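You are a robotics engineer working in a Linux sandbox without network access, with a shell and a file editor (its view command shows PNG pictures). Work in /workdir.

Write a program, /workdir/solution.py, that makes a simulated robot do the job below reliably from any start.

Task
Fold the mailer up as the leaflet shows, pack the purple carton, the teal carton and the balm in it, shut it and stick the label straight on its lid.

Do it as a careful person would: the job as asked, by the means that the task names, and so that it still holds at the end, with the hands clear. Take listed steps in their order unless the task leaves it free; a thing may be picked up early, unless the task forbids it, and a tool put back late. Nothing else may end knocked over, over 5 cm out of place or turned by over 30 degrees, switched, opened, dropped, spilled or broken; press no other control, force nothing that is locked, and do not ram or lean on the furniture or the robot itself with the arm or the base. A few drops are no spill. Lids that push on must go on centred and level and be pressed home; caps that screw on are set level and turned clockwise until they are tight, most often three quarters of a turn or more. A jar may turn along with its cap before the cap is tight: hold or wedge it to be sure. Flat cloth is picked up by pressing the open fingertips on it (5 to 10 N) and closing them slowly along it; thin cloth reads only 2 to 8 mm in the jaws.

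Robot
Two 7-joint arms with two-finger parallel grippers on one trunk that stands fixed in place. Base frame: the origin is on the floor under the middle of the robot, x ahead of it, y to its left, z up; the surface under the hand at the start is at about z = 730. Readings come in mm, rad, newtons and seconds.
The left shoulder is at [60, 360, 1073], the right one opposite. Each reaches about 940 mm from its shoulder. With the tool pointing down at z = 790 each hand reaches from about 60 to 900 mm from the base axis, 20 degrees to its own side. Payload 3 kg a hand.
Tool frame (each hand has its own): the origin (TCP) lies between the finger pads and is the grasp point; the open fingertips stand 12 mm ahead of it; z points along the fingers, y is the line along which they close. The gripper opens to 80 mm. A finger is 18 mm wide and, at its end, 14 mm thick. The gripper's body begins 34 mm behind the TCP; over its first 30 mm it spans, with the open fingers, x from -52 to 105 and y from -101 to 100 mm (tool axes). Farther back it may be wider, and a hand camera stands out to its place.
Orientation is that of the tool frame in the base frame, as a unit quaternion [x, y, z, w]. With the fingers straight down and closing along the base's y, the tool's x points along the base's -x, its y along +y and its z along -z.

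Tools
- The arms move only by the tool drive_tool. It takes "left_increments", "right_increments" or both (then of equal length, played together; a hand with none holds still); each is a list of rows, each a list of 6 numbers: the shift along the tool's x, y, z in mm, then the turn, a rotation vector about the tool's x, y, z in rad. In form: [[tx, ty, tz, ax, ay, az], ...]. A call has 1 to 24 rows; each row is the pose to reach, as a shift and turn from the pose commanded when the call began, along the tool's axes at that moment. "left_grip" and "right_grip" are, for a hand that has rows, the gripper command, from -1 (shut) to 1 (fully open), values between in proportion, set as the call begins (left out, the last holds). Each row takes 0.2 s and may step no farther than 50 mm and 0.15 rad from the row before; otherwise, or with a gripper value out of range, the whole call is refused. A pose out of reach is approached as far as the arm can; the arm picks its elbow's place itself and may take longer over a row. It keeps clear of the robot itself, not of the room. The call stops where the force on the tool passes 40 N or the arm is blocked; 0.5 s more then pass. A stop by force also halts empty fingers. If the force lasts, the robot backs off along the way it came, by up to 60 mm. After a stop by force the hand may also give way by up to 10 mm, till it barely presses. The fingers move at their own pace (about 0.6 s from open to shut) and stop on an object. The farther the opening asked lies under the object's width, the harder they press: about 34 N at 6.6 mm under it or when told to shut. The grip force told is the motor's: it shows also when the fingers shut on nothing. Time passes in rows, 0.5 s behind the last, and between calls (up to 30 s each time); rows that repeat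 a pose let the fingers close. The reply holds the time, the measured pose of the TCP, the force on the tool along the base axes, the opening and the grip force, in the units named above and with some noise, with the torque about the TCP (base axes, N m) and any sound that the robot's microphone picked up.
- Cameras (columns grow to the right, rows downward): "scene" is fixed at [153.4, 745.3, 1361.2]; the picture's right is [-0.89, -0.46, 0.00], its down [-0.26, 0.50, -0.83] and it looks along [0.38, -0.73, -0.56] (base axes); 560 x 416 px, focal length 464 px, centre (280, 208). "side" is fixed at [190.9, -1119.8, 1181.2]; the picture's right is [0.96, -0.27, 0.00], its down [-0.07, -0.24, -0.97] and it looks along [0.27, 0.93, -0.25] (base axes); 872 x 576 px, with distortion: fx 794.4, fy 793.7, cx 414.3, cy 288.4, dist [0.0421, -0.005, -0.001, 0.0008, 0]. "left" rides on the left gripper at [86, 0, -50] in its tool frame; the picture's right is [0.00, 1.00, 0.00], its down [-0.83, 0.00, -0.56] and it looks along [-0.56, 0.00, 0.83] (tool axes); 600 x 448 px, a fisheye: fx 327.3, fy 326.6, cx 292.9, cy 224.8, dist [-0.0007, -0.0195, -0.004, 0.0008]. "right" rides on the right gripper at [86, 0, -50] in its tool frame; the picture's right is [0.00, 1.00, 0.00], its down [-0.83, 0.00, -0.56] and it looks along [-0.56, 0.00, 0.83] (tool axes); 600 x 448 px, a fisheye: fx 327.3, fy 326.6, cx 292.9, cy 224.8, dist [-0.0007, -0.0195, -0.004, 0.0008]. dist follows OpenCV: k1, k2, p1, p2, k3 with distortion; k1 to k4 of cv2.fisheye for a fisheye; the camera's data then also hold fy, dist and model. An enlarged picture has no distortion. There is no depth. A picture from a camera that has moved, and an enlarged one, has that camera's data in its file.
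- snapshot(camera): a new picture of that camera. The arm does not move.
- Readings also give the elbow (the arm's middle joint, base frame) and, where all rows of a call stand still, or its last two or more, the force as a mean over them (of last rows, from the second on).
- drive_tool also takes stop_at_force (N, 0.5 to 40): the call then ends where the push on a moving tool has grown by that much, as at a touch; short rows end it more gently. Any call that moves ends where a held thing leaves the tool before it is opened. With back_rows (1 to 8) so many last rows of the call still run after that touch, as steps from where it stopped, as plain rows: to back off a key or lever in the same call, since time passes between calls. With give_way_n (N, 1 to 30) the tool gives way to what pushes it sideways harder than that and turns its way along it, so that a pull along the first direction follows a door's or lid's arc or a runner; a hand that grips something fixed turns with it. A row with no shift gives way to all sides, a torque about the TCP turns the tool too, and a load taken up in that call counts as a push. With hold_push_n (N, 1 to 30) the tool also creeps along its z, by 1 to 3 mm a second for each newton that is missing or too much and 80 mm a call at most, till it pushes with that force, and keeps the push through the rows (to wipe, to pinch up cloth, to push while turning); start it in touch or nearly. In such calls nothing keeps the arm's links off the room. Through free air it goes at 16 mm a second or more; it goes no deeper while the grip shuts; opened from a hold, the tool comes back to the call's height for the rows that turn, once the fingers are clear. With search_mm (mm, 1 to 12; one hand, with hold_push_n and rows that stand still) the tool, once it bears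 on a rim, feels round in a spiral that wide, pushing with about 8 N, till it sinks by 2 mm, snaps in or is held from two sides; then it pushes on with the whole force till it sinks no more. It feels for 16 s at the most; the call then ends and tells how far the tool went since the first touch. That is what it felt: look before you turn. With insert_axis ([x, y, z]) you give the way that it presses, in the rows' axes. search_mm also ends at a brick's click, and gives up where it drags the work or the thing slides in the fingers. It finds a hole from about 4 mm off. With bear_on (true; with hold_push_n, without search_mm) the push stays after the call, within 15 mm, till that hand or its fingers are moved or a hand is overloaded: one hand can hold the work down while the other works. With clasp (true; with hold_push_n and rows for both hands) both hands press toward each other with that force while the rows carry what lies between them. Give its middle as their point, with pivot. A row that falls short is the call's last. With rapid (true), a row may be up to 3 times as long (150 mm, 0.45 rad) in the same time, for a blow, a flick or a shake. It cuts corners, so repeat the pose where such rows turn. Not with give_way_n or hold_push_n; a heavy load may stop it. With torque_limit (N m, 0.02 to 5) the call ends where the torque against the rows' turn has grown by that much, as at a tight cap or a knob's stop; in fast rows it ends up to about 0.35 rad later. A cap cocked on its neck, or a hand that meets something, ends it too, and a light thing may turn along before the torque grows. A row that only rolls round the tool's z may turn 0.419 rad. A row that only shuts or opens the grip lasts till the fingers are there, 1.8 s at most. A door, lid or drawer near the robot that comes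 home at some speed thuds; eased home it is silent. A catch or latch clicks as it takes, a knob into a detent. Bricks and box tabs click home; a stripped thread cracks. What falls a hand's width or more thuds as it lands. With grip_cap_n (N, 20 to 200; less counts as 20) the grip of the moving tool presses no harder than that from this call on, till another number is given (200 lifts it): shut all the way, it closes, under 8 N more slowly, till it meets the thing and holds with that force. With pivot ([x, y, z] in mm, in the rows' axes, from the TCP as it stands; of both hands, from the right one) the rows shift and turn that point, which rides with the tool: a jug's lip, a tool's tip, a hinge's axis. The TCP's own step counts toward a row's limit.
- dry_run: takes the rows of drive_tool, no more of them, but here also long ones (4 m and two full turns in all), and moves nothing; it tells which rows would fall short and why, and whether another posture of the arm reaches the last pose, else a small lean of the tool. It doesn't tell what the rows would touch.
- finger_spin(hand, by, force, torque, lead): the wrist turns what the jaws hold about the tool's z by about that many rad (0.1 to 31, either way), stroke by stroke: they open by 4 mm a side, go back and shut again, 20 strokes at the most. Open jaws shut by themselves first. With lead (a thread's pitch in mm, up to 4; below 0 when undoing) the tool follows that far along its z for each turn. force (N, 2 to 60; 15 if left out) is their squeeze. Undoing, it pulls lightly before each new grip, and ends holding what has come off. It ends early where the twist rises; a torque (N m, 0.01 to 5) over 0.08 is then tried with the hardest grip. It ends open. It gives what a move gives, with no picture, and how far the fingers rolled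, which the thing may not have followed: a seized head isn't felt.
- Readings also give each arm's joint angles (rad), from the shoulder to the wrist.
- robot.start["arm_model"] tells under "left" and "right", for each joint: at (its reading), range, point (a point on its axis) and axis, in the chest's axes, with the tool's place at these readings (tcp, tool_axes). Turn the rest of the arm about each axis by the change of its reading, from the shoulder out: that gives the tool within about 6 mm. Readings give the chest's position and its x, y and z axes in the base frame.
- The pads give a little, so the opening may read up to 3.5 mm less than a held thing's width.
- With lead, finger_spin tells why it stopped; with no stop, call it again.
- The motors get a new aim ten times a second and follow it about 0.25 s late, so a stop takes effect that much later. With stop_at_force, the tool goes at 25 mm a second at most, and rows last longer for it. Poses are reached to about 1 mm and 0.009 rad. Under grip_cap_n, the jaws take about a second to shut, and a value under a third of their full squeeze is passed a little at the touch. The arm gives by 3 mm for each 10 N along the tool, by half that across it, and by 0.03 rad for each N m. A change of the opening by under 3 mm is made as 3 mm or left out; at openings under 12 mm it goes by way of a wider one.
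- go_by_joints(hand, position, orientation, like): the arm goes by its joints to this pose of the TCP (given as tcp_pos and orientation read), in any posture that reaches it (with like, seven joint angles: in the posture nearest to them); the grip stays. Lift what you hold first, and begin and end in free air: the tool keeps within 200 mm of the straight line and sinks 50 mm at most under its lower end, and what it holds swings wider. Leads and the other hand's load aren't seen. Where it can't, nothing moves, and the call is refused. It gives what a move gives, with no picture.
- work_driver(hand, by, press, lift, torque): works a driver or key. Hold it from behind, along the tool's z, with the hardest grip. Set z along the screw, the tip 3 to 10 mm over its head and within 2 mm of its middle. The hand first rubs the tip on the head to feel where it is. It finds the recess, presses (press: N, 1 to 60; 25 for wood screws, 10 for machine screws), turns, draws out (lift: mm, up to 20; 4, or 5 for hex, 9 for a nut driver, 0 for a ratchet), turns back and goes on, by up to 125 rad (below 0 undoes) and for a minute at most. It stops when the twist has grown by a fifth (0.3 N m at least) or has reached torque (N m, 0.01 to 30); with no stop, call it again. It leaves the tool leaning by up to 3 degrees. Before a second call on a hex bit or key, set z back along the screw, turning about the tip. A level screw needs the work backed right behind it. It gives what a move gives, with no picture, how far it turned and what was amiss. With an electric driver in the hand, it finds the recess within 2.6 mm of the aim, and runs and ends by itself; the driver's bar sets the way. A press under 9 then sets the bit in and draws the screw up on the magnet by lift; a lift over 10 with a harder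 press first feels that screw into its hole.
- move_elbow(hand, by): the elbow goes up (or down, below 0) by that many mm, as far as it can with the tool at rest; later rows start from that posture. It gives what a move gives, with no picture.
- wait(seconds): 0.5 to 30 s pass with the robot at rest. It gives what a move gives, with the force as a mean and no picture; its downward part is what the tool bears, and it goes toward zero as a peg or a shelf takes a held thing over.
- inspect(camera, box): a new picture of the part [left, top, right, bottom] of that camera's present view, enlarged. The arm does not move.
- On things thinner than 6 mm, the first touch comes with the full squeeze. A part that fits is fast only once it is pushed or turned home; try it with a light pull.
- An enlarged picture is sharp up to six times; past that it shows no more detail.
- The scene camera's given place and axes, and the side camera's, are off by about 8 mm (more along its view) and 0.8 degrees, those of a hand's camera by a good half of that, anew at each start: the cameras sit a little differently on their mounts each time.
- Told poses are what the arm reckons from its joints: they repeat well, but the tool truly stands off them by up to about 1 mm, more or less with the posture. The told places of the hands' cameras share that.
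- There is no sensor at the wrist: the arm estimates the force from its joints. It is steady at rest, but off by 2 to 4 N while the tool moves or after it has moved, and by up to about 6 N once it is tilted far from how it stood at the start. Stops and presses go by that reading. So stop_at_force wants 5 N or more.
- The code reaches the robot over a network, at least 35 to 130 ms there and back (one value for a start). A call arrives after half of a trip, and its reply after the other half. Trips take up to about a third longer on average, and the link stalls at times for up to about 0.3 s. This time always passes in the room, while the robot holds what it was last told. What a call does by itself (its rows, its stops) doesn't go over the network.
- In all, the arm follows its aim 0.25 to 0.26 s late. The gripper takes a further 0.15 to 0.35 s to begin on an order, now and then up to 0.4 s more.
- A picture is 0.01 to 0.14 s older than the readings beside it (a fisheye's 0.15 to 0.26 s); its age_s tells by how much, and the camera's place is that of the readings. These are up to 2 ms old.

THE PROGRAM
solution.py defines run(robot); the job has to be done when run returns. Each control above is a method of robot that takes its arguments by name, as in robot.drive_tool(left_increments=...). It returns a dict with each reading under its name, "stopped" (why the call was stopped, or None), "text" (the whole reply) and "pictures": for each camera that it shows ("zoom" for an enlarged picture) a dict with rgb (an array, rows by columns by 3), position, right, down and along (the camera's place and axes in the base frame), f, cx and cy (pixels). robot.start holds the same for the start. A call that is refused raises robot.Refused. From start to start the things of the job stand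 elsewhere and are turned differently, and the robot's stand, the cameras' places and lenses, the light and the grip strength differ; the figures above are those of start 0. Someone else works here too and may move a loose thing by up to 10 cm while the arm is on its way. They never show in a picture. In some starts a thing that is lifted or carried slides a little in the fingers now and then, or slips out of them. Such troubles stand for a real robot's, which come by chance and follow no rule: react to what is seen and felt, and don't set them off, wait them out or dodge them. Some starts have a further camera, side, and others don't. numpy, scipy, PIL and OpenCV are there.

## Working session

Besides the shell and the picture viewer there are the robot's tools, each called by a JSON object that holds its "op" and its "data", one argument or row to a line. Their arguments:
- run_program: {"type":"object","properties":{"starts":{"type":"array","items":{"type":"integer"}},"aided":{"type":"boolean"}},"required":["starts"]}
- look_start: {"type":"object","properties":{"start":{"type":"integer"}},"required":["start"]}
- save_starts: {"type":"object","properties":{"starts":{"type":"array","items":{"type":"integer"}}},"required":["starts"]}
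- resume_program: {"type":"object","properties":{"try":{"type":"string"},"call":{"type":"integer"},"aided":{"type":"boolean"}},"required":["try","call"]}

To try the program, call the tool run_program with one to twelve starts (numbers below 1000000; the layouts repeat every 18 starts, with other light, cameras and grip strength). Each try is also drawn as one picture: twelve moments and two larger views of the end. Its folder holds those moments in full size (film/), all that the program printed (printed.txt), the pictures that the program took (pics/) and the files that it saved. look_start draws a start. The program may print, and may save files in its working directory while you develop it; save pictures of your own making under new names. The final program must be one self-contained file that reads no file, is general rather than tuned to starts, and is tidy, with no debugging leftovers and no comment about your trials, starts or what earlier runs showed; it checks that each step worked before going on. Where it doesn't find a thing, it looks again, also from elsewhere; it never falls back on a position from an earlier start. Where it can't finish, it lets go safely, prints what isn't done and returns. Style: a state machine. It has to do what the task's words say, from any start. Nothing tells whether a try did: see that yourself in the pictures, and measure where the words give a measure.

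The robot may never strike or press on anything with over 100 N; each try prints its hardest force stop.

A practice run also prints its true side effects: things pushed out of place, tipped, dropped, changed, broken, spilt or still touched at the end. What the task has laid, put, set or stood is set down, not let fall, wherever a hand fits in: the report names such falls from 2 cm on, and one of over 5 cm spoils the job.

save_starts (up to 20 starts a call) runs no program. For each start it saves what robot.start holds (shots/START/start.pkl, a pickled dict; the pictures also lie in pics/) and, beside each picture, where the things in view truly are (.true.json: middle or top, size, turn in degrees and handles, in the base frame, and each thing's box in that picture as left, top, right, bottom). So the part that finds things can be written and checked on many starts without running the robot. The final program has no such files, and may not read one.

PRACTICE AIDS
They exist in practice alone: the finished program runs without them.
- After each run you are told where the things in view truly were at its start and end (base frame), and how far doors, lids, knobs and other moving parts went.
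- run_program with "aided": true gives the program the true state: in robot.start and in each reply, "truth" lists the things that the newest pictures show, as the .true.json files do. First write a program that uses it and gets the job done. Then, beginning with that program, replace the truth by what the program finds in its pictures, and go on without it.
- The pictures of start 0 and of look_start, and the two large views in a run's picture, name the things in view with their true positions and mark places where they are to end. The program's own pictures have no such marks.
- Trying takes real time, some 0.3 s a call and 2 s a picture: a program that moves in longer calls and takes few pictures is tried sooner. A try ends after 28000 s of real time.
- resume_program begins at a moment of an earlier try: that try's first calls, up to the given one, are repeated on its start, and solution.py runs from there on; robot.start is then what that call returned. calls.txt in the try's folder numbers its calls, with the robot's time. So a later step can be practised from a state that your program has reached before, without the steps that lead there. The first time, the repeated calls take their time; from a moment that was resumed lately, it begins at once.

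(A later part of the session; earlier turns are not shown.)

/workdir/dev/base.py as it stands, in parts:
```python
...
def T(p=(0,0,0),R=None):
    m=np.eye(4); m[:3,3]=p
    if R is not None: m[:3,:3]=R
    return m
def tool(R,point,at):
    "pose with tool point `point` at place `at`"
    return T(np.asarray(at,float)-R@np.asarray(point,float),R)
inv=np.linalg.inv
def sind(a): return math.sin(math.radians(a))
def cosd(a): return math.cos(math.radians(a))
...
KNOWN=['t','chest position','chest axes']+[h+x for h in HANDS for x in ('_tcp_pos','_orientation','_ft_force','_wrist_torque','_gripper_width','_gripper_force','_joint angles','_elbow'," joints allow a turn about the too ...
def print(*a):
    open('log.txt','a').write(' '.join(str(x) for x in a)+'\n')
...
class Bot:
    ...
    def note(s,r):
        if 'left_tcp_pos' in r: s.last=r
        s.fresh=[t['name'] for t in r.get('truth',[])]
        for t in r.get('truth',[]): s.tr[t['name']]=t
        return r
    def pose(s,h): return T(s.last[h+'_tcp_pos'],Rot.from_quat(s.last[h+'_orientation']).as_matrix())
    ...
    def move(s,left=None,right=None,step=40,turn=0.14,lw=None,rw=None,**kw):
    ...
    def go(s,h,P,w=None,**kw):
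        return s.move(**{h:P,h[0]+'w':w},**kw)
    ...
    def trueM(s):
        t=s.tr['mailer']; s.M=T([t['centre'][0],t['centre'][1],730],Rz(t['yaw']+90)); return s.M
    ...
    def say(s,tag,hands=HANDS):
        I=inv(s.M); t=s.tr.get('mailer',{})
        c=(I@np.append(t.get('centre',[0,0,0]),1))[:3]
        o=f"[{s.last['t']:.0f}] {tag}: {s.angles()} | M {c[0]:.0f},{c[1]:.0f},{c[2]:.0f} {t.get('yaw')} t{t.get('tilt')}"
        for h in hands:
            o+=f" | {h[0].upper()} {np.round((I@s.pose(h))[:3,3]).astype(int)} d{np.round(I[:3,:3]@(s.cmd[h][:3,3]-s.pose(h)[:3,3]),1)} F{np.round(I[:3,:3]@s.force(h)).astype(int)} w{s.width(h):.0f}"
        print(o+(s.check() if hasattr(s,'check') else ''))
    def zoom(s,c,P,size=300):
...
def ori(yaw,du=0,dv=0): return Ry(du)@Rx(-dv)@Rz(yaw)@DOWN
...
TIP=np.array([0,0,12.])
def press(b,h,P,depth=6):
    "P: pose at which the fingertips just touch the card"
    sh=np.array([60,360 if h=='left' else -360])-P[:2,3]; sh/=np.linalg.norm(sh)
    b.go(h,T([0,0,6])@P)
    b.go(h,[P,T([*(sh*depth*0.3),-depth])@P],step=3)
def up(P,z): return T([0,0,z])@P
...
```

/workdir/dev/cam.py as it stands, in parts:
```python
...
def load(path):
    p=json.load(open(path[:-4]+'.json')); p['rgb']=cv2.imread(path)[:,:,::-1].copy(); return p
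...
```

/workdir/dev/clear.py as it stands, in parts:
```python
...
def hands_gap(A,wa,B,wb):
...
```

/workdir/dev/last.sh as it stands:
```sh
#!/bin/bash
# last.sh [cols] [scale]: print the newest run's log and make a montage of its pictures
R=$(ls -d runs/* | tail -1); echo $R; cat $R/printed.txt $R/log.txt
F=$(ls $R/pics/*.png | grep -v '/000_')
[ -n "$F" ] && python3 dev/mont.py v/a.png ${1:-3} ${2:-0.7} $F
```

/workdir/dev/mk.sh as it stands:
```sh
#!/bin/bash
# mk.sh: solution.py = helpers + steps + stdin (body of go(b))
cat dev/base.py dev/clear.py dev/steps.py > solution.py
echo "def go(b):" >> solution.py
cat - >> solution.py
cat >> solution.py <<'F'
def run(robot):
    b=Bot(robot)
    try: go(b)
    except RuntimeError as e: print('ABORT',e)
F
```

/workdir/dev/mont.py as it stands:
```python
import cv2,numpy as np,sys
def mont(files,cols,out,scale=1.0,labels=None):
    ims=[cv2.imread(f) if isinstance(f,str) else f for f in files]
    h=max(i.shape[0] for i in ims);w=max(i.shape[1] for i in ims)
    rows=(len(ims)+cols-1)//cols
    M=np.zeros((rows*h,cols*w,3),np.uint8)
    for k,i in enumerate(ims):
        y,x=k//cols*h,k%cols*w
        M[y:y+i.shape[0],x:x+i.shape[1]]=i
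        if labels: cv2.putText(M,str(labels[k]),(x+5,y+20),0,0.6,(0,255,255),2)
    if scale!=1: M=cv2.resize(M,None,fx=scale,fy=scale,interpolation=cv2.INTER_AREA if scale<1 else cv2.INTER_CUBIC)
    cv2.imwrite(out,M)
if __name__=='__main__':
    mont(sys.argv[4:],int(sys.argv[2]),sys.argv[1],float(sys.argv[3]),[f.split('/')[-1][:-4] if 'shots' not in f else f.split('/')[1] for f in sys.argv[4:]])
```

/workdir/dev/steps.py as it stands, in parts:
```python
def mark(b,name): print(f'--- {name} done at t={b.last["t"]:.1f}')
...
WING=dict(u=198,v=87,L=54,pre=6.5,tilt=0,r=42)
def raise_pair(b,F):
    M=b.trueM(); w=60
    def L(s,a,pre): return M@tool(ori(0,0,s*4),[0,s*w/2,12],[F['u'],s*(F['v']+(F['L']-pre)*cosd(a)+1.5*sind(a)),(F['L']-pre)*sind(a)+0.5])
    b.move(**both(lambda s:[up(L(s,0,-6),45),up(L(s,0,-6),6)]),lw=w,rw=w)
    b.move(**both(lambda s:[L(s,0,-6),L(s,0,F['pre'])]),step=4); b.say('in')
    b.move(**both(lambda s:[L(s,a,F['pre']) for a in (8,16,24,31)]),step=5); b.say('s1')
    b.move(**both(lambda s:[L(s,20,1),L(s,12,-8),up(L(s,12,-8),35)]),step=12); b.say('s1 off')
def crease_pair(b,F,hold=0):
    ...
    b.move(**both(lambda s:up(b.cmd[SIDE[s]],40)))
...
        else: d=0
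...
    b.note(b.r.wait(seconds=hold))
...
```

```bash
cd /workdir; python3 - <<'E'
s=open('dev/steps.py').read()
s=s[:s.index('def front_wall')]
s+='''def front_wall(b,top=160,hold=6):
    M=b.trueM(); w=50; lean=12
    H=M@tool(ori(-90,-1),TIP,[38,40,3])
    def P(a,pre=0):
        r=np.interp(a,[78,110],[55.5,46])
        if a<=78: d,r=7,62.5-pre
        else: d=0
        return M@tool(ori(90,-lean),[0,w/2,12-d],[-61.5-r*cosd(a)-1.5*sind(a),-35,1.5+r*sind(a)-1.5*cosd(a)])
    b.move(left=up(H,80),right=up(P(0,-8),80),lw=40,rw=w)
    b.move(left=up(H,8),right=up(P(0,-8),20)); press(b,'left',H,8); b.say('hold')
    b.go('right',[P(0,-8),P(0,0),P(0,3)],step=8); b.say('in')
    for A in ((5,10),(15,20,30),(40,50,60),(70,78,90,100),(110,120,130),(140,150,top)):
        b.go('right',[P(a,np.interp(a,[0,15,45],[3,3,0])) for a in A],step=8); b.say(f'a={A[-1]}')
    b.note(b.r.wait(seconds=hold))
    b.go('right',[P(a) for a in range(top-15,79,-15)]+[P(70,-6)],step=14); b.say('rel')
    b.move(left=up(H,100),right=up(b.cmd['right'],80)); b.say('up')
'''
open('dev/steps.py','w').write(s)
E
grep -n -E '^ *(1[0-9]|2[0-9]|3[0-9])' runs/027_start0/calls.txt | cut -c1-110 | head -30
dev/mk.sh <<'E'
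    b.trueM()
    raise_pair(b,WING); crease_pair(b,WING,2); mark(b,'wings')
    front_wall(b); mark(b,'front')
    b.zoom('side',[0,0,30],500)
E
```

```text
10:10 17.3 s drive_tool
11:11 21.2 s drive_tool
12:12 23.0 s drive_tool
13:13 25.2 s drive_tool
14:14 26.8 s drive_tool
15:15 28.3 s drive_tool
16:16 29.8 s drive_tool
17:17 32.0 s drive_tool
18:18 34.5 s drive_tool
19:19 38.1 s drive_tool
20:20 41.1 s drive_tool
21:21 43.3 s drive_tool
22:22 53.8 s wait
23:23 55.6 s drive_tool
24:24 56.4 s drive_tool
25:25 58.5 s drive_tool
26:26 61.5 s drive_tool
27:27 63.6 s drive_tool
28:28 65.5 s drive_tool
29:29 66.4 s drive_tool
30:30 69.7 s drive_tool
31:31 70.9 s drive_tool
32:32 71.7 s drive_tool
33:33 73.3 s drive_tool
34:34 74.8 s drive_tool
35:35 77.2 s drive_tool
36:36 79.6 s drive_tool
```

{"op": "resume_program", "data": {
  "try": "027_start0",
  "call": 10,
  "aided": true
}}

```text
start 0: the program ran to its end; ended at 43 s after 11 calls; force stops 0; side effects: none; picture: runs/029_start0/film.png
truly, at the start (base frame, mm): mailer middle [529.0, 147.0, 731.0], turned -106.0 degrees; purple carton middle [774.0, -134.0, 749.0], turned -12.0 degrees; mailer inside top [533.0, 146.0, 733.0], turned -106.0 degrees; teal carton middle [760.0, -189.0, 749.0], turned -15.0 degrees; balm middle [746.0, -244.0, 747.0], turned -18.0 degrees; label middle [410.0, -187.0, 805.0], turned -76.0 degrees; label feeder middle [447.0, -178.0, 767.0], turned -76.0 degrees; swatch stick middle [624.0, -368.0, 748.0], turned 89.0 degrees; swatch stick middle [658.0, -368.0, 748.0], turned 90.0 degrees; mailer front wall middle [440.0, 173.0, 731.0], turned to 0.0 degrees (shut 90.0, open 0.0); swatch stick middle [691.0, -368.0, 748.0], turned 91.0 degrees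; mailer back wall middle [618.0, 121.0, 731.0], turned to -0.0 degrees (shut 90.0, open 0.0); mailer left outer wall middle [565.0, 272.0, 731.0], turned to 0.0 degrees (shut 90.0, open 0.0); mailer right outer wall middle [492.0, 23.0, 731.0], turned to 0.0 degrees (shut 90.0, open 0.0); mailer left front ear middle [475.0, 291.0, 731.0], turned to -0.0 degrees (shut 90.0, open 0.0); mailer right front ear middle [406.0, 56.0, 731.0], turned to -0.0 degrees (shut 90.0, open 0.0)
truly, at the end (base frame, mm): mailer middle [449.0, 162.0, 732.0], turned -90.0 degrees; purple carton middle [774.0, -134.0, 749.0], turned -12.0 degrees; mailer inside top [453.0, 162.0, 733.0], turned -90.0 degrees; teal carton middle [760.0, -189.0, 749.0], turned -15.0 degrees; balm middle [746.0, -244.0, 747.0], turned -18.0 degrees; label middle [410.0, -187.0, 805.0], turned -76.0 degrees; mailer back wall middle [542.0, 162.0, 732.0], turned to -0.0 degrees (shut 90.0, open 0.0); mailer left back ear middle [540.0, 284.0, 732.0], turned to 0.0 degrees (shut 90.0, open 0.0); mailer right outer wall middle [449.0, 32.0, 732.0], turned to 0.0 degrees (shut 90.0, open 0.0); mailer left lid wing middle [634.0, 247.0, 755.0], turned to 96.4 degrees (shut 90.0, open 0.0); mailer front wall middle [356.0, 161.0, 732.0], turned to 0.0 degrees (shut 90.0, open 0.0); mailer right front ear middle [358.0, 39.0, 732.0], turned to 0.0 degrees (shut 90.0, open 0.0); mailer right wall top middle [450.0, -3.0, 732.0], turned to 0.1 degrees (shut 90.0, open 0.0); mailer left outer wall middle [448.0, 292.0, 732.0], turned to 0.0 degrees (shut 90.0, open 0.0); mailer lid middle [633.0, 163.0, 732.0], turned to 0.0 degrees (shut 90.0, open 0.0); mailer right back ear middle [541.0, 40.0, 732.0], turned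 to 0.1 degrees (shut 90.0, open 0.0)
truly, parts that move: mailer front wall turns from 90 (shut) to 0 (open) degrees: 0 at the start, 0 to 0 on the way, 0 at the end; mailer back wall turns from 90 (shut) to 0 (open) degrees: -0 at the start, -0 to -0 on the way, -0 at the end; mailer left outer wall turns from 90 (shut) to 0 (open) degrees: 0 at the start, 0 to 0 on the way, 0 at the end; mailer right outer wall turns from 90 (shut) to 0 (open) degrees: 0 at the start, 0 to 0 on the way, 0 at the end; mailer left front ear turns from 90 (shut) to 0 (open) degrees: -0 at the start, -0 to -0 on the way, 0 at the end; mailer right front ear turns from 90 (shut) to 0 (open) degrees: -0 at the start, -0 to -0 on the way, 0 at the end; mailer left wall top turns from 90 (shut) to 0 (open) degrees: 0 at the start, 0 to 0.1 on the way, 0.1 at the end; mailer right wall top turns from 90 (shut) to 0 (open) degrees: 0 at the start, 0 to 0.1 on the way, 0.1 at the end
```

```bash
cd /workdir; dev/last.sh 1 1 | cut -c1-260
```

```text
runs/029_start0
[22] in:  | M 0,0,2 -90.0 t0 | L [198 110  15] d[-0.4 -5.0 -0.2] F[ 0 11  4] w62 | R [ 200 -110   15] d[-1.6 4.7 -0.6] F[ -1 -11   5] w62
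[25] s1: LLW=28 RLW=26 | M 0,0,2 -90.0 t0 | L [199 105  40] d[-0.8 -5.4 -0.8] F[-2 12  5] w62 | R [ 200 -104   38] d[-2.4 5.1 0.8] F[  1 -11   4] w62 !HANDS body/body 11
[26] s1 off: LLW=9 RLW=8 | M -1,1,2 -90.0 t0 | L [198 118  62] d[-0.1 0.4 0.1] F[-1  2 -1] w60 | R [ 198 -118   62] d[-0.1 -0.6 0.3] F[-1  1 -1] w60
[30] ready: LLW=9 RLW=8 | M -1,1,2 -90.0 t0 | L [198 156  13] d[-0.4 0.4 -0.1] F[0 0 0] w0 | R [ 199 -155   13] d[-0.8 -0.7 -0.4] F[-1  0  0] w0
[32] 90: LLW=91 RLW=89 | M -1,0,2 -90.0 t0 | L [198  98  56] d[-0.5 0.0 -0.2] F[-1  2  1] w0 | R [199 -97  56] d[-1.0 -0.6 -0.3] F[ 0 -1  2] w0
[35] 170: LLW=171 RLW=172 | M 0,-1,2 -90.0 t0 | L [199  58  21] d[-1.0 -0.0 -1.5] F[-1  0  2] w0 | R [199 -57  21] d[-1.2 -0.7 -1.6] F[ 1 -1  4] w0
[37] held: LLW=171 RLW=172 | M 0,-1,2 -90.0 t0 | L [199  58  21] d[-1.1 -0.0 -1.4] F[0 0 2] w0 | R [199 -57  21] d[-1.2 -0.7 -1.6] F[-1 -1  4] w0
[39] rel: LLW=96 RLW=97 | M 0,0,2 -90.0 t0 | L [199 105  55] d[-0.9 -0.6 0.2] F[0 0 2] w0 | R [ 200 -104   55] d[-1.5 -0.7 0.2] F[ 0 -1  1] w0
--- wings done at t=39.6
  TEXT right hand out of reach, approached as far as the arm can: row 6 (row 6: the arm would meet the other arm; short by 20.0 mm and 0.017 rad)
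ABORT reachls: cannot access 'runs/029_start0/pics/*.png': No such file or directory
```

```bash
cd /workdir; cat >> dev/base.py <<'E'
def dry(b,**paths):
    a={}
    for h,p in paths.items():
        I=inv(b.cmd[h]); a[h+'_increments']=[[float(x) for x in list((I@P)[:3,3])+list(Rot.from_matrix((I@P)[:3,:3]).as_rotvec())] for P in p]
    r=b.r.dry_run(**a); return r
E
dev/mk.sh <<'E'
    import re
    M=b.trueM()
    def scan(tag,H,R,p0,d,n=22):
        path=[M@tool(R,TIP,np.array(p0)+np.array(d)*k) for k in range(n)]
        r=dry(b,right=path); t=r['text']
        m=re.search(r'row (\d+)[^;]*?other arm',t)
        if tag=='a0': print(t[:700],[k for k in r if k not in KNOWN])
        if not m: print(tag,'free',t[:150].replace('\n',' ')); return
        k=int(m.group(1))-1
        print(tag,'first blocked',np.array(p0)+np.array(d)*k,'model gap',hands_gap(H,80,path[k],80))
    H=M@tool(ori(-90),TIP,[0,40,120]); b.move(left=H,right=M@tool(ori(90),TIP,[0,-150,120]),lw=80,rw=80)
    for i,u in enumerate((0,-50,-100,-150,-190)): scan(f'a{i}',H,ori(90),[u,-110,120],[0,5,0])
    scan('az',H,ori(90),[0,-110,170],[0,5,0])
    scan('az2',H,ori(90),[-100,-110,170],[0,5,0])
    for i,u in enumerate((0,-60,-100)): scan(f'b{i}',H,ori(0),[u,-170,120],[0,5,0])
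    for i,u in enumerate((0,60,100)): scan(f'c{i}',H,ori(0),[u,-170,120],[0,5,0])
    H=M@tool(ori(0),TIP,[0,90,120]); b.move(left=H,right=M@tool(ori(0),TIP,[0,-200,120]))
    for i,u in enumerate((0,-40,-80,40,80,110)): scan(f'd{i}',H,ori(0),[u,-160,120],[0,5,0])
E
```

```text
(no output)
```

{"op": "resume_program", "data": {
  "try": "027_start0",
  "call": 10,
  "aided": true
}}

```text
start 0: the program ran to its end; ended at 23 s after 21 calls; force stops 0; side effects: none; picture: runs/030_start0/film.png
truly, at the start (base frame, mm): mailer middle [529.0, 147.0, 731.0], turned -106.0 degrees; purple carton middle [774.0, -134.0, 749.0], turned -12.0 degrees; mailer inside top [533.0, 146.0, 733.0], turned -106.0 degrees; teal carton middle [760.0, -189.0, 749.0], turned -15.0 degrees; balm middle [746.0, -244.0, 747.0], turned -18.0 degrees; label middle [410.0, -187.0, 805.0], turned -76.0 degrees; label feeder middle [447.0, -178.0, 767.0], turned -76.0 degrees; swatch stick middle [624.0, -368.0, 748.0], turned 89.0 degrees; swatch stick middle [658.0, -368.0, 748.0], turned 90.0 degrees; mailer front wall middle [440.0, 173.0, 731.0], turned to 0.0 degrees (shut 90.0, open 0.0); swatch stick middle [691.0, -368.0, 748.0], turned 91.0 degrees; mailer back wall middle [618.0, 121.0, 731.0], turned to -0.0 degrees (shut 90.0, open 0.0); mailer left outer wall middle [565.0, 272.0, 731.0], turned to 0.0 degrees (shut 90.0, open 0.0); mailer right outer wall middle [492.0, 23.0, 731.0], turned to 0.0 degrees (shut 90.0, open 0.0); mailer left front ear middle [475.0, 291.0, 731.0], turned to -0.0 degrees (shut 90.0, open 0.0); mailer right front ear middle [406.0, 56.0, 731.0], turned to -0.0 degrees (shut 90.0, open 0.0)
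truly, at the end (base frame, mm): mailer middle [449.0, 162.0, 732.0], turned -90.0 degrees; purple carton middle [774.0, -134.0, 749.0], turned -12.0 degrees; mailer inside top [453.0, 162.0, 733.0], turned -90.0 degrees; teal carton middle [760.0, -189.0, 749.0], turned -15.0 degrees; balm middle [746.0, -244.0, 747.0], turned -18.0 degrees; label middle [410.0, -187.0, 805.0], turned -76.0 degrees; mailer right inner wall middle [449.0, -37.0, 732.0], turned to -0.0 degrees (shut 90.0, open 0.0); mailer right wall top middle [449.0, -2.0, 732.0], turned to 0.1 degrees (shut 90.0, open 0.0); mailer left outer wall middle [449.0, 292.0, 731.0], turned to -0.0 degrees (shut 90.0, open 0.0); mailer right outer wall middle [449.0, 32.0, 731.0], turned to -0.0 degrees (shut 90.0, open 0.0); mailer left wall top middle [449.0, 327.0, 732.0], turned to 0.1 degrees (shut 90.0, open 0.0); mailer left back ear middle [540.0, 285.0, 732.0], turned to 0.0 degrees (shut 90.0, open 0.0); mailer left front ear middle [357.0, 285.0, 732.0], turned to 0.0 degrees (shut 90.0, open 0.0); label feeder middle [447.0, -178.0, 767.0], turned -76.0 degrees; mailer left inner wall middle [449.0, 362.0, 732.0], turned to 0.0 degrees (shut 90.0, open 0.0); mailer right back ear middle [540.0, 40.0, 732.0], turned to 0.1 degrees (shut 90.0, open 0.0)
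truly, parts that move: mailer front wall turns from 90 (shut) to 0 (open) degrees: 0 at the start, 0 to 0 on the way, 0 at the end; mailer back wall turns from 90 (shut) to 0 (open) degrees: -0 at the start, -0 to -0 on the way, -0 at the end; mailer left outer wall turns from 90 (shut) to 0 (open) degrees: 0 at the start, 0 to 0 on the way, -0 at the end; mailer right outer wall turns from 90 (shut) to 0 (open) degrees: 0 at the start, 0 to 0 on the way, -0 at the end; mailer left front ear turns from 90 (shut) to 0 (open) degrees: -0 at the start, -0 to -0 on the way, 0 at the end; mailer right front ear turns from 90 (shut) to 0 (open) degrees: -0 at the start, -0 to -0 on the way, 0 at the end; mailer left wall top turns from 90 (shut) to 0 (open) degrees: 0.1 at the start, 0.1 to 0.1 on the way, 0.1 at the end; mailer right wall top turns from 90 (shut) to 0 (open) degrees: 0.1 at the start, 0.1 to 0.1 on the way, 0.1 at the end
```

```bash
cd /workdir; dev/last.sh 1 1 2>/dev/null| cut -c1-900
```

```text
runs/030_start0
right hand would fall short: row 14, 15, 16, 17, 18, 19, 20, 21, 22 (row 14: the arm would meet the other arm; short by 7.0 mm and 0.0 rad; no clear posture reaches the last pose from here; it does with the tool turned by [0.367, 0.367, 0.0] rad about the base axes) ['stopped', 'text', 'right hand would fall short', 'truth', 'pictures']
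a0 first blocked [  0 -45 120] model gap (np.float64(-3.552713678800501e-14), 'box/box')
a1 first blocked [-50 -80 120] model gap (np.float64(18.867962264113203), 'box/box')
a2 first blocked [-100  -95  120] model gap (np.float64(51.99999999999994), 'body/box')
a3 first blocked [-150  -85  120] model gap (np.float64(50.47771785649583), 'body/box')
a4 first blocked [-190  -60  120] model gap (np.float64(37.999999999999986), 'body/body')
az first blocked [  0 -50 170] model gap (np.float64(-6.000000000000021), 'wrist/box')
az2 first blocked [-100 -100  170] model gap (np.float64(57.42821606144489), 'body/box')
b0 free every row is in reach
b1 first blocked [-60 -85 120] model gap (np.float64(-8.000000000000028), 'body/body')
b2 first blocked [-100  -95  120] model gap (np.float64(1.9999999999999432), 'body/body')
c0 free every row is in reach
c1 free every row is in reach
c2 free every row is in reach
d0 free every row is in reach
d1 free every row is in reach
d2 first blocked [-80 -55 120] model gap (np.float64(18.0), 'body/body')
d3 free every row is in reach
d4 free every row is in reach
d5 free every row is in reach
```

```bash
cd /workdir; sed -i 's/H=M@tool(ori(-90,-1),TIP,\[38,40,3\])/H=M@tool(ori(-90,-1,12),[9,0,12],[38,48,3])/; s/ori(90,-lean),\[0,w\/2,12-d\]/ori(90,-lean,-12),[0,w\/2,12-d]/; s/w=50; lean=12/w=56; lean=12/' dev/steps.py
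cat runs/029_start0/calls.txt | tail -4
dev/mk.sh <<'E'
    b.trueM()
    front_wall(b); mark(b,'front')
    b.zoom('side',[0,0,30],500)
E
```

```text
18 37.3 s wait
19 38.9 s drive_tool
20 39.6 s drive_tool
21 42.6 s drive_tool
```

{"op": "resume_program", "data": {
  "try": "029_start0",
  "call": 20,
  "aided": true
}}

```text
start 0: the program ran to its end; ended at 49 s after 7 calls; force stops 0; side effects: swap box is still touched; swap box front is still touched; picture: runs/031_start0/film.png
truly, at the start (base frame, mm): mailer middle [529.0, 147.0, 731.0], turned -106.0 degrees; purple carton middle [774.0, -134.0, 749.0], turned -12.0 degrees; mailer inside top [533.0, 146.0, 733.0], turned -106.0 degrees; teal carton middle [760.0, -189.0, 749.0], turned -15.0 degrees; balm middle [746.0, -244.0, 747.0], turned -18.0 degrees; label middle [410.0, -187.0, 805.0], turned -76.0 degrees; label feeder middle [447.0, -178.0, 767.0], turned -76.0 degrees; swatch stick middle [624.0, -368.0, 748.0], turned 89.0 degrees; swatch stick middle [658.0, -368.0, 748.0], turned 90.0 degrees; mailer front wall middle [440.0, 173.0, 731.0], turned to 0.0 degrees (shut 90.0, open 0.0); swatch stick middle [691.0, -368.0, 748.0], turned 91.0 degrees; mailer back wall middle [618.0, 121.0, 731.0], turned to -0.0 degrees (shut 90.0, open 0.0); mailer left outer wall middle [565.0, 272.0, 731.0], turned to 0.0 degrees (shut 90.0, open 0.0); mailer right outer wall middle [492.0, 23.0, 731.0], turned to 0.0 degrees (shut 90.0, open 0.0); mailer left front ear middle [475.0, 291.0, 731.0], turned to -0.0 degrees (shut 90.0, open 0.0); mailer right front ear middle [406.0, 56.0, 731.0], turned to -0.0 degrees (shut 90.0, open 0.0)
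truly, at the end (base frame, mm): mailer middle [450.0, 162.0, 731.0], turned -89.0 degrees; purple carton middle [774.0, -134.0, 749.0], turned -12.0 degrees; mailer inside top [454.0, 162.0, 733.0], turned -89.0 degrees; teal carton middle [760.0, -189.0, 749.0], turned -15.0 degrees; balm middle [746.0, -244.0, 747.0], turned -18.0 degrees; label middle [410.0, -187.0, 805.0], turned -76.0 degrees; mailer front wall middle [359.0, 160.0, 742.0], turned to 18.8 degrees (shut 90.0, open 0.0); mailer back wall middle [543.0, 163.0, 732.0], turned to 0.0 degrees (shut 90.0, open 0.0); mailer right front ear middle [361.0, 38.0, 741.0], turned to 0.0 degrees (shut 90.0, open 0.0); mailer left outer wall middle [448.0, 292.0, 732.0], turned to 0.0 degrees (shut 90.0, open 0.0); mailer left back ear middle [540.0, 285.0, 732.0], turned to 0.0 degrees (shut 90.0, open 0.0); mailer left wall top middle [447.0, 326.0, 732.0], turned to 0.1 degrees (shut 90.0, open 0.0); mailer right outer wall middle [452.0, 32.0, 732.0], turned to 0.0 degrees (shut 90.0, open 0.0); mailer left front ear middle [358.0, 283.0, 741.0], turned to 0.0 degrees (shut 90.0, open 0.0); mailer lid middle [634.0, 164.0, 732.0], turned to -0.0 degrees (shut 90.0, open 0.0); mailer left lid wing middle [634.0, 249.0, 755.0], turned to 96.2 degrees (shut 90.0, open 0.0)
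truly, parts that move: mailer front wall turns from 90 (shut) to 0 (open) degrees: 0 at the start, 0 to 18.8 on the way, 18.8 at the end; mailer back wall turns from 90 (shut) to 0 (open) degrees: -0 at the start, -0 to -0 on the way, 0 at the end; mailer left outer wall turns from 90 (shut) to 0 (open) degrees: 0 at the start, 0 to 0 on the way, 0 at the end; mailer right outer wall turns from 90 (shut) to 0 (open) degrees: 0 at the start, 0 to 0 on the way, 0 at the end; mailer left front ear turns from 90 (shut) to 0 (open) degrees: -0 at the start, -0 to -0 on the way, 0 at the end; mailer right front ear turns from 90 (shut) to 0 (open) degrees: -0 at the start, -0 to -0 on the way, 0 at the end; mailer left wall top turns from 90 (shut) to 0 (open) degrees: 0.1 at the start, 0.1 to 0.1 on the way, 0.1 at the end; mailer right wall top turns from 90 (shut) to 0 (open) degrees: 0.1 at the start, 0.1 to 0.1 on the way, 0.1 at the end
```

```bash
cd /workdir; dev/last.sh 1 1 2>/dev/null| cut -c1-260
```

```text
runs/031_start0
[45] hold: LLW=96 | M 0,0,1 -90.0 t0 | L [38 42 16] d[-2.2 0.3 -7.9] F[ 0 -2 20] w40 | R [-106  -36   32] d[0.7 0.1 -0.9] F[-1  0 -1] w56
[47] in: LLW=96 | M 0,0,1 -90.0 t0 | L [38 42 16] d[-2.3 0.3 -7.9] F[ 0 -2 19] w40 | R [-98 -36  12] d[3.3 -0.4 -0.9] F[-5 -1  2] w56
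[48] a=10: FW=8 LLW=96 | M 0,0,1 -89.0 t0 | L [38 42 16] d[-2.5 0.1 -7.9] F[ 0 -1 19] w40 | R [-96 -36  20] d[2.4 -0.0 0.6] F[-6 -2 -1] w57
  TEXT right hand out of reach, approached as far as the arm can: row 3 (row 3: the arm would meet the other arm; short by 3.0 mm and 0.0 rad)
ABORT reach
```

```bash
cd /workdir; ls runs/031_start0 runs/031_start0/film; python3 - <<'E'
import pickle,numpy as np
d=pickle.load(open('shots/0/start.pkl','rb'))
print(d['arm_model']['left'])
E
tail -3 runs/031_start0/calls.txt
```

```text
runs/031_start0:
calls.txt
film
film.png
log.txt
printed.txt
solution.py

runs/031_start0/film:
00_16s.png
01_22s.png
02_22s.png
03_30s.png
04_30s.png
05_35s.png
06_35s.png
07_42s.png
08_42s.png
09_47s.png
10_47s.png
11_49s.png
{'at': [0.33301, -0.15324, 0.09495, 2.26771, 0.01763, 1.02695, 0.41801], 'range': [[-2.86234, 2.86234], [-1.72788, 1.72788], [-2.86234, 2.86234], [0.10472, 3.03687], [-2.86234, 2.86234], [-0.57596, 3.12414], [-3.64774, 2.07694]], 'point': [[60.0, 360.0, 0.0], [60.0, 360.0, 0.0], [14.4, 375.8, 312.3], [88.6, 341.8, 324.8], [427.3, 189.9, 196.5], [427.3, 189.9, 196.5], [507.6, 154.1, 89.5]], 'axis': [[0.0, 0.0, -1.0], [0.3269, 0.9451, 0.0], [0.1443, -0.0499, -0.9883], [0.4139, 0.9102, 0.0145], [-0.7818, 0.3473, 0.5178], [0.4056, 0.9141, -0.0007], [0.0007, 0.0004, 1.0]], 'slides': [False, False, False, False, False, False, False], 'tcp': [507.6, 154.1, -10.5], 'tool_axes': [[-1.0, -0.0004, 0.0007], [-0.0004, 1.0, -0.0004], [-0.0007, -0.0004, -1.0]]}
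25 46.8 s drive_tool
26 47.8 s drive_tool
27 49.0 s drive_tool
```

View /workdir/runs/031_start0/film.png

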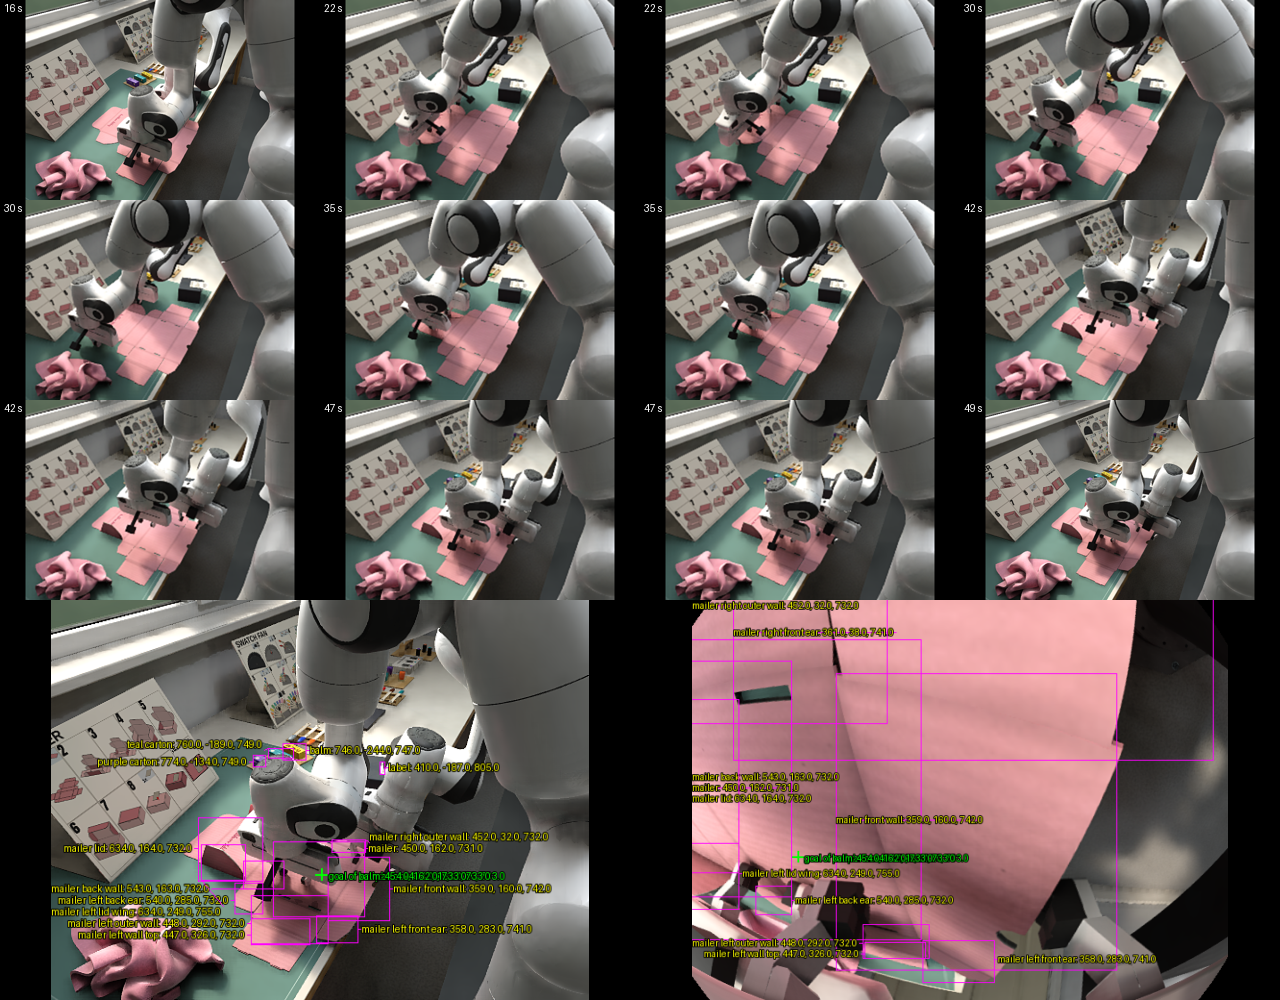

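```bash
cd /workdir; dev/mk.sh <<'E'
    import json
    out=[]
    def rec(tag):
        out.append(dict(tag=tag,L=list(b.last['left_joint angles']),R=list(b.last['right_joint angles']),PL=b.pose('left').tolist(),PR=b.pose('right').tolist()))
    M=b.trueM()
    z=130
    def trial(H,R,p0,p1):
        b.move(left=H,right=M@tool(R,TIP,p0))
        try:
            b.go('right',M@tool(R,TIP,p1),step=12); rec('free')
        except RuntimeError:
            rec('arm' if 'other arm' in b.last['text'] else 'else'); b.cmd['right']=b.pose('right')
        b.go('right',M@tool(R,TIP,p0))
        print(out[-1]['tag'],(inv(M)@H)[:3,3],(inv(M)@np.array(out[-1]['PR']))[:3,3])
    for H,R in ((ori(-90,0,12),ori(90,-12,-12)),(ori(-90,0,12),ori(90,0,0)),(ori(-90,0,0),ori(90,-12,-12)),(ori(-90,0,25),ori(90,-12,-12))):
        for u in (-90,-150):
            trial(M@tool(H,TIP,[38,42,z]),R,[u,-150,z+10],[u,-35,z+10])
    for H,R in ((ori(-90,0,0),ori(90,0,0)),(ori(-90,0,12),ori(90,12,-12))):
        for u in (60,120):
            trial(M@tool(H,TIP,[-60,42,z]),R,[u,-150,z+10],[u,-35,z+10])
    json.dump(out,open('joints.json','w'))
E
```

```text
(no output)
```

{"op": "resume_program", "data": {
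  "try": "027_start0",
  "call": 10,
  "aided": true
}}

```text
start 0: the program ran to its end; ended at 81 s after 36 calls; force stops 0; side effects: none; picture: runs/032_start0/film.png
truly, at the start (base frame, mm): mailer middle [529.0, 147.0, 731.0], turned -106.0 degrees; purple carton middle [774.0, -134.0, 749.0], turned -12.0 degrees; mailer inside top [533.0, 146.0, 733.0], turned -106.0 degrees; teal carton middle [760.0, -189.0, 749.0], turned -15.0 degrees; balm middle [746.0, -244.0, 747.0], turned -18.0 degrees; label middle [410.0, -187.0, 805.0], turned -76.0 degrees; label feeder middle [447.0, -178.0, 767.0], turned -76.0 degrees; swatch stick middle [624.0, -368.0, 748.0], turned 89.0 degrees; swatch stick middle [658.0, -368.0, 748.0], turned 90.0 degrees; mailer front wall middle [440.0, 173.0, 731.0], turned to 0.0 degrees (shut 90.0, open 0.0); swatch stick middle [691.0, -368.0, 748.0], turned 91.0 degrees; mailer back wall middle [618.0, 121.0, 731.0], turned to -0.0 degrees (shut 90.0, open 0.0); mailer left outer wall middle [565.0, 272.0, 731.0], turned to 0.0 degrees (shut 90.0, open 0.0); mailer right outer wall middle [492.0, 23.0, 731.0], turned to 0.0 degrees (shut 90.0, open 0.0); mailer left front ear middle [475.0, 291.0, 731.0], turned to -0.0 degrees (shut 90.0, open 0.0); mailer right front ear middle [406.0, 56.0, 731.0], turned to -0.0 degrees (shut 90.0, open 0.0)
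truly, at the end (base frame, mm): mailer middle [449.0, 162.0, 732.0], turned -90.0 degrees; purple carton middle [774.0, -134.0, 749.0], turned -12.0 degrees; mailer inside top [453.0, 162.0, 733.0], turned -90.0 degrees; teal carton middle [760.0, -189.0, 749.0], turned -15.0 degrees; balm middle [746.0, -244.0, 747.0], turned -18.0 degrees; label middle [410.0, -187.0, 805.0], turned -76.0 degrees; mailer front wall middle [356.0, 162.0, 732.0], turned to 0.0 degrees (shut 90.0, open 0.0); mailer right back ear middle [540.0, 40.0, 732.0], turned to 0.1 degrees (shut 90.0, open 0.0); mailer left front ear middle [357.0, 285.0, 732.0], turned to 0.0 degrees (shut 90.0, open 0.0); mailer right lid wing middle [634.0, 52.0, 732.0], turned to 0.0 degrees (shut 90.0, open 0.0); mailer left outer wall middle [449.0, 292.0, 731.0], turned to -0.0 degrees (shut 90.0, open 0.0); mailer left wall top middle [449.0, 327.0, 732.0], turned to 0.1 degrees (shut 90.0, open 0.0); mailer right wall top middle [449.0, -2.0, 732.0], turned to 0.1 degrees (shut 90.0, open 0.0); mailer right outer wall middle [449.0, 32.0, 731.0], turned to -0.0 degrees (shut 90.0, open 0.0); mailer right inner wall middle [449.0, -37.0, 732.0], turned to -0.0 degrees (shut 90.0, open 0.0); mailer back wall middle [542.0, 162.0, 732.0], turned to -0.0 degrees (shut 90.0, open 0.0)
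truly, parts that move: mailer front wall turns from 90 (shut) to 0 (open) degrees: 0 at the start, 0 to 0 on the way, 0 at the end; mailer back wall turns from 90 (shut) to 0 (open) degrees: -0 at the start, -0 to -0 on the way, -0 at the end; mailer left outer wall turns from 90 (shut) to 0 (open) degrees: 0 at the start, 0 to 0 on the way, -0 at the end; mailer right outer wall turns from 90 (shut) to 0 (open) degrees: 0 at the start, 0 to 0 on the way, -0 at the end; mailer left front ear turns from 90 (shut) to 0 (open) degrees: -0 at the start, -0 to -0 on the way, 0 at the end; mailer right front ear turns from 90 (shut) to 0 (open) degrees: -0 at the start, -0 to -0 on the way, 0 at the end; mailer left wall top turns from 90 (shut) to 0 (open) degrees: 0.1 at the start, 0.1 to 0.1 on the way, 0.1 at the end; mailer right wall top turns from 90 (shut) to 0 (open) degrees: 0.1 at the start, 0.1 to 0.1 on the way, 0.1 at the end
```

```bash
cd /workdir; dev/last.sh 1 1 2>/dev/null| grep -v TEXT| cut -c1-200; python3 - <<'E'
import json,glob,numpy as np
np.set_printoptions(precision=2,suppress=True,linewidth=200)
for o in json.load(open(sorted(glob.glob('runs/*/joints.json'))[-1])): print(o['tag'],np.array(o['L']),np.array(o['R']))
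E
```

```text
runs/032_start0
free [38.0 44.5 141.7] [-91.2 -38.0 151.6]
free [38.0 44.5 141.7] [-152.2 -37.9 150.7]
arm [38.0 44.5 141.7] [-89.6 -86.3 151.8]
free [38.0 44.5 141.7] [-150.1 -34.5 152.0]
arm [38.0 42.0 142.0] [-92.4 -42.9 151.5]
free [38.0 42.0 142.0] [-152.4 -38.1 151.6]
free [38.0 47.1 140.9] [-92.2 -37.9 151.4]
free [38.0 47.1 140.9] [-152.2 -37.9 150.9]
free [-60.0 42.0 142.0] [60.3 -35.0 152.0]
free [-60.0 42.0 142.0] [120.0 -34.4 152.4]
free [-60.0 44.5 141.7] [62.9 -37.1 151.8]
free [-60.0 44.5 141.7] [122.9 -37.5 151.8]
free [ 0.37  0.09 -0.04  2.58  0.49  0.44 -1.68] [ 0.62  0.31  0.35  2.32 -0.56  0.27 -0.13]
free [ 0.37  0.09 -0.04  2.58  0.49  0.44 -1.67] [ 0.65  0.26  0.41  2.4  -0.68  0.27  0.07]
arm [ 0.37  0.09 -0.04  2.58  0.49  0.44 -1.67] [ 0.5   0.28  0.46  2.29 -0.22  0.62 -0.45]
free [ 0.37  0.09 -0.04  2.58  0.49  0.44 -1.67] [ 0.6   0.32  0.51  2.24 -0.26  0.63 -0.28]
arm [ 0.45  0.1  -0.1   2.55  0.03  0.49 -1.24] [ 0.64  0.3   0.33  2.34 -0.56  0.26 -0.12]
free [ 0.45  0.1  -0.1   2.55  0.03  0.49 -1.24] [ 0.66  0.25  0.39  2.41 -0.67  0.26  0.07]
free [ 0.27  0.1   0.01  2.56  0.92  0.54 -2.1 ] [ 0.63  0.31  0.35  2.33 -0.57  0.27 -0.12]
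free [ 0.27  0.1   0.01  2.56  0.92  0.54 -2.1 ] [ 0.65  0.26  0.41  2.41 -0.68  0.27  0.07]
free [ 0.32 -0.12  0.13  2.84  0.04  0.41 -1.16] [ 0.52  0.6   0.34  1.76 -0.26  0.83 -0.59]
free [ 0.32 -0.12  0.13  2.84  0.04  0.41 -1.16] [ 0.5   0.72  0.33  1.55 -0.27  0.92 -0.66]
free [ 0.45 -0.12  0.    2.87  0.55  0.36 -1.64] [ 0.33  0.64  0.49  1.76  0.01  0.81 -0.82]
free [ 0.45 -0.12  0.    2.86  0.55  0.36 -1.64] [ 0.33  0.77  0.46  1.53 -0.02  0.92 -0.86]
```

```bash
cd /workdir; cat > dev/arm.py <<'E'
"offline arm model: FK, incremental IK, sphere clearances"
import pickle,numpy as np
from scipy.spatial.transform import Rotation as Rot
_d=pickle.load(open('/workdir/shots/0/start.pkl','rb')); AM=_d['arm_model']; CH=np.array([0,0,1073.])
class Arm:
    def __init__(s,h):
        m=AM[h]; s.q0=np.array(m['at']); s.p=np.array(m['point'])+CH; s.a=np.array(m['axis']); s.a/=np.linalg.norm(s.a,axis=1)[:,None]
        s.rng=np.array(m['range']); s.T0=np.eye(4); s.T0[:3,3]=np.array(m['tcp'])+CH; s.T0[:3,:3]=Rot.from_matrix(np.array(m['tool_axes']).T).as_matrix()
        W=s.p[4]; a5,a6,a7=s.a[4],s.a[5],s.a[6]; J=s.p[6]+a7*107; E=s.p[3]; a4=s.a[3]
        S=[(5,W-a6*k,55) for k in(40,72)]+[(5,W-a6*92+a5*k,35) for k in(60,120)]+[(5,W+a5*k,60) for k in(180,240,300)]
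        S+=[(6,W,52),(6,(W+J)/2,48)]+[(6,J+a7*k,44) for k in(36,0,-40)]+[(7,J+a7*k,44) for k in(-70,-90)]
        S+=[(4,E+a4*k,62) for k in(-50,50)]
        s.S=S; s.q=s.q0.copy(); s.rest=np.array([0,-0.15,0,2.3,0,1.0,0])
    def frames(s,q):
        F=[np.eye(4)]
        for i in range(7):
            R=Rot.from_rotvec(s.a[i]*(q[i]-s.q0[i])).as_matrix(); G=np.eye(4); G[:3,:3]=R; G[:3,3]=s.p[i]-R@s.p[i]; F.append(F[-1]@G)
        return F
    def fk(s,q): return s.frames(q)[7]@s.T0
    def spheres(s,q=None):
        F=s.frames(s.q if q is None else q)
        return np.array([F[l][:3,:3]@p+F[l][:3,3] for l,p,r in s.S]),np.array([r for l,p,r in s.S],float)
    def ik(s,P,it=12,k=0.15):
        q=s.q.copy()
        for n in range(it):
            F=s.frames(q); X=F[7]@s.T0
            e=np.r_[(P[:3,3]-X[:3,3])/1000,Rot.from_matrix(P[:3,:3]@X[:3,:3].T).as_rotvec()]
            Jm=np.zeros((6,7))
            for i in range(7):
                a=F[i][:3,:3]@s.a[i]; p=F[i][:3,:3]@s.p[i]+F[i][:3,3]; Jm[:3,i]=np.cross(a,X[:3,3]-p)/1000; Jm[3:,i]=a
            Ji=Jm.T@np.linalg.inv(Jm@Jm.T+1e-5*np.eye(6))
            w=np.array([1,1,1,1,1,1,.0])
            dq=Ji@e+(k if n<it-3 else 0)*(np.eye(7)-Ji@Jm)@(w*(s.rest-q))
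            q=np.clip(q+dq*min(1,0.3/max(abs(dq).max(),1e-9)),s.rng[:,0],s.rng[:,1])
        s.q=q; X=s.fk(q)
        return np.linalg.norm(X[:3,3]-P[:3,3])+200*Rot.from_matrix(P[:3,:3]@X[:3,:3].T).magnitude()
    def margin(s):
        m=np.minimum(s.q-s.rng[:,0],s.rng[:,1]-s.q); return m.min(),int(m.argmin())+1
def gap(A,B,qa=None,qb=None):
    pa,ra=A.spheres(qa); pb,rb=B.spheres(qb)
    D=np.linalg.norm(pa[:,None]-pb,axis=2)-ra[:,None]-rb; i,j=np.unravel_index(D.argmin(),D.shape)
    return D.min(),(A.S[i][0],B.S[j][0])
if __name__=='__main__':
    import json; np.set_printoptions(precision=2,suppress=True,linewidth=200)
    L,R=Arm('left'),Arm('right')
    for o in json.load(open('/workdir/runs/032_start0/joints.json')):
        e=np.linalg.norm(L.fk(o['L'])[:3,3]-np.array(o['PL'])[:3,3])
        for _ in range(4): L.ik(np.array(o['PL'])); R.ik(np.array(o['PR']))
        print(o['tag'],'%.1f'%e,gap(L,R,o['L'],o['R']),'ik',gap(L,R),L.q-o['L'],R.q-o['R'])
E
python3 dev/arm.py
```

```text
free 1.2 (np.float64(60.04917091050518), (5, 7)) ik (np.float64(59.728996291209086), (5, 7)) [-0.24 -0.    0.23  0.   -0.04 -0.01  0.03] [ 0.03 -0.   -0.03  0.    0.03 -0.01 -0.02]
free 0.8 (np.float64(68.74205117347395), (5, 5)) ik (np.float64(72.20035745717252), (5, 5)) [-0.24 -0.    0.23  0.   -0.04 -0.01  0.03] [ 0.04 -0.   -0.04  0.    0.02 -0.01 -0.02]
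arm 0.9 (np.float64(59.214455257522246), (5, 5)) ik (np.float64(59.36316790162056), (5, 5)) [-0.24 -0.    0.23  0.   -0.04 -0.01  0.03] [ 0.04 -0.01 -0.04  0.    0.02 -0.   -0.01]
free 0.7 (np.float64(42.87472083815388), (5, 5)) ik (np.float64(45.31822104944189), (5, 5)) [-0.24 -0.    0.23  0.   -0.04 -0.01  0.03] [ 0.04 -0.01 -0.04  0.    0.03 -0.   -0.02]
arm 0.4 (np.float64(41.013286947656354), (5, 7)) ik (np.float64(42.690023497994105), (5, 7)) [-0.28  0.    0.27  0.   -0.06 -0.    0.04] [ 0.02 -0.   -0.02  0.    0.01 -0.   -0.01]
free 0.5 (np.float64(55.91731299912027), (5, 5)) ik (np.float64(61.65378014888486), (5, 5)) [-0.28  0.    0.27 -0.   -0.06 -0.    0.04] [ 0.03 -0.   -0.02  0.    0.02 -0.01 -0.01]
free 0.4 (np.float64(100.022270648344), (5, 7)) ik (np.float64(99.72429569620269), (5, 7)) [-0.17  0.    0.17  0.   -0.03 -0.01  0.02] [ 0.03 -0.   -0.03  0.    0.03 -0.01 -0.02]
free 0.5 (np.float64(113.58176392766649), (5, 5)) ik (np.float64(115.26448965309308), (5, 5)) [-0.17  0.    0.17  0.   -0.03 -0.01  0.02] [ 0.04 -0.   -0.04  0.    0.02 -0.   -0.02]
free 0.5 (np.float64(48.689964827740255), (7, 5)) ik (np.float64(49.005776398913724), (7, 5)) [-0.08 -0.    0.08 -0.    0.03  0.   -0.02] [ 0.07 -0.01 -0.08  0.    0.06 -0.01 -0.04]
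free 0.6 (np.float64(95.91317762155029), (7, 6)) ik (np.float64(93.31048388875007), (6, 6)) [-0.08 -0.    0.08  0.    0.03  0.   -0.02] [ 0.09 -0.02 -0.11  0.    0.09 -0.01 -0.05]
free 0.5 (np.float64(92.06804476742656), (7, 5)) ik (np.float64(95.4355153917191), (7, 5)) [-0.16 -0.    0.17 -0.    0.05  0.01 -0.04] [ 0.12 -0.03 -0.13 -0.    0.12  0.   -0.07]
free 0.1 (np.float64(137.36263333001594), (7, 6)) ik (np.float64(134.37539267730426), (7, 6)) [-0.16 -0.    0.17 -0.    0.05  0.01 -0.04] [ 0.12 -0.03 -0.15 -0.    0.13  0.   -0.07]
```

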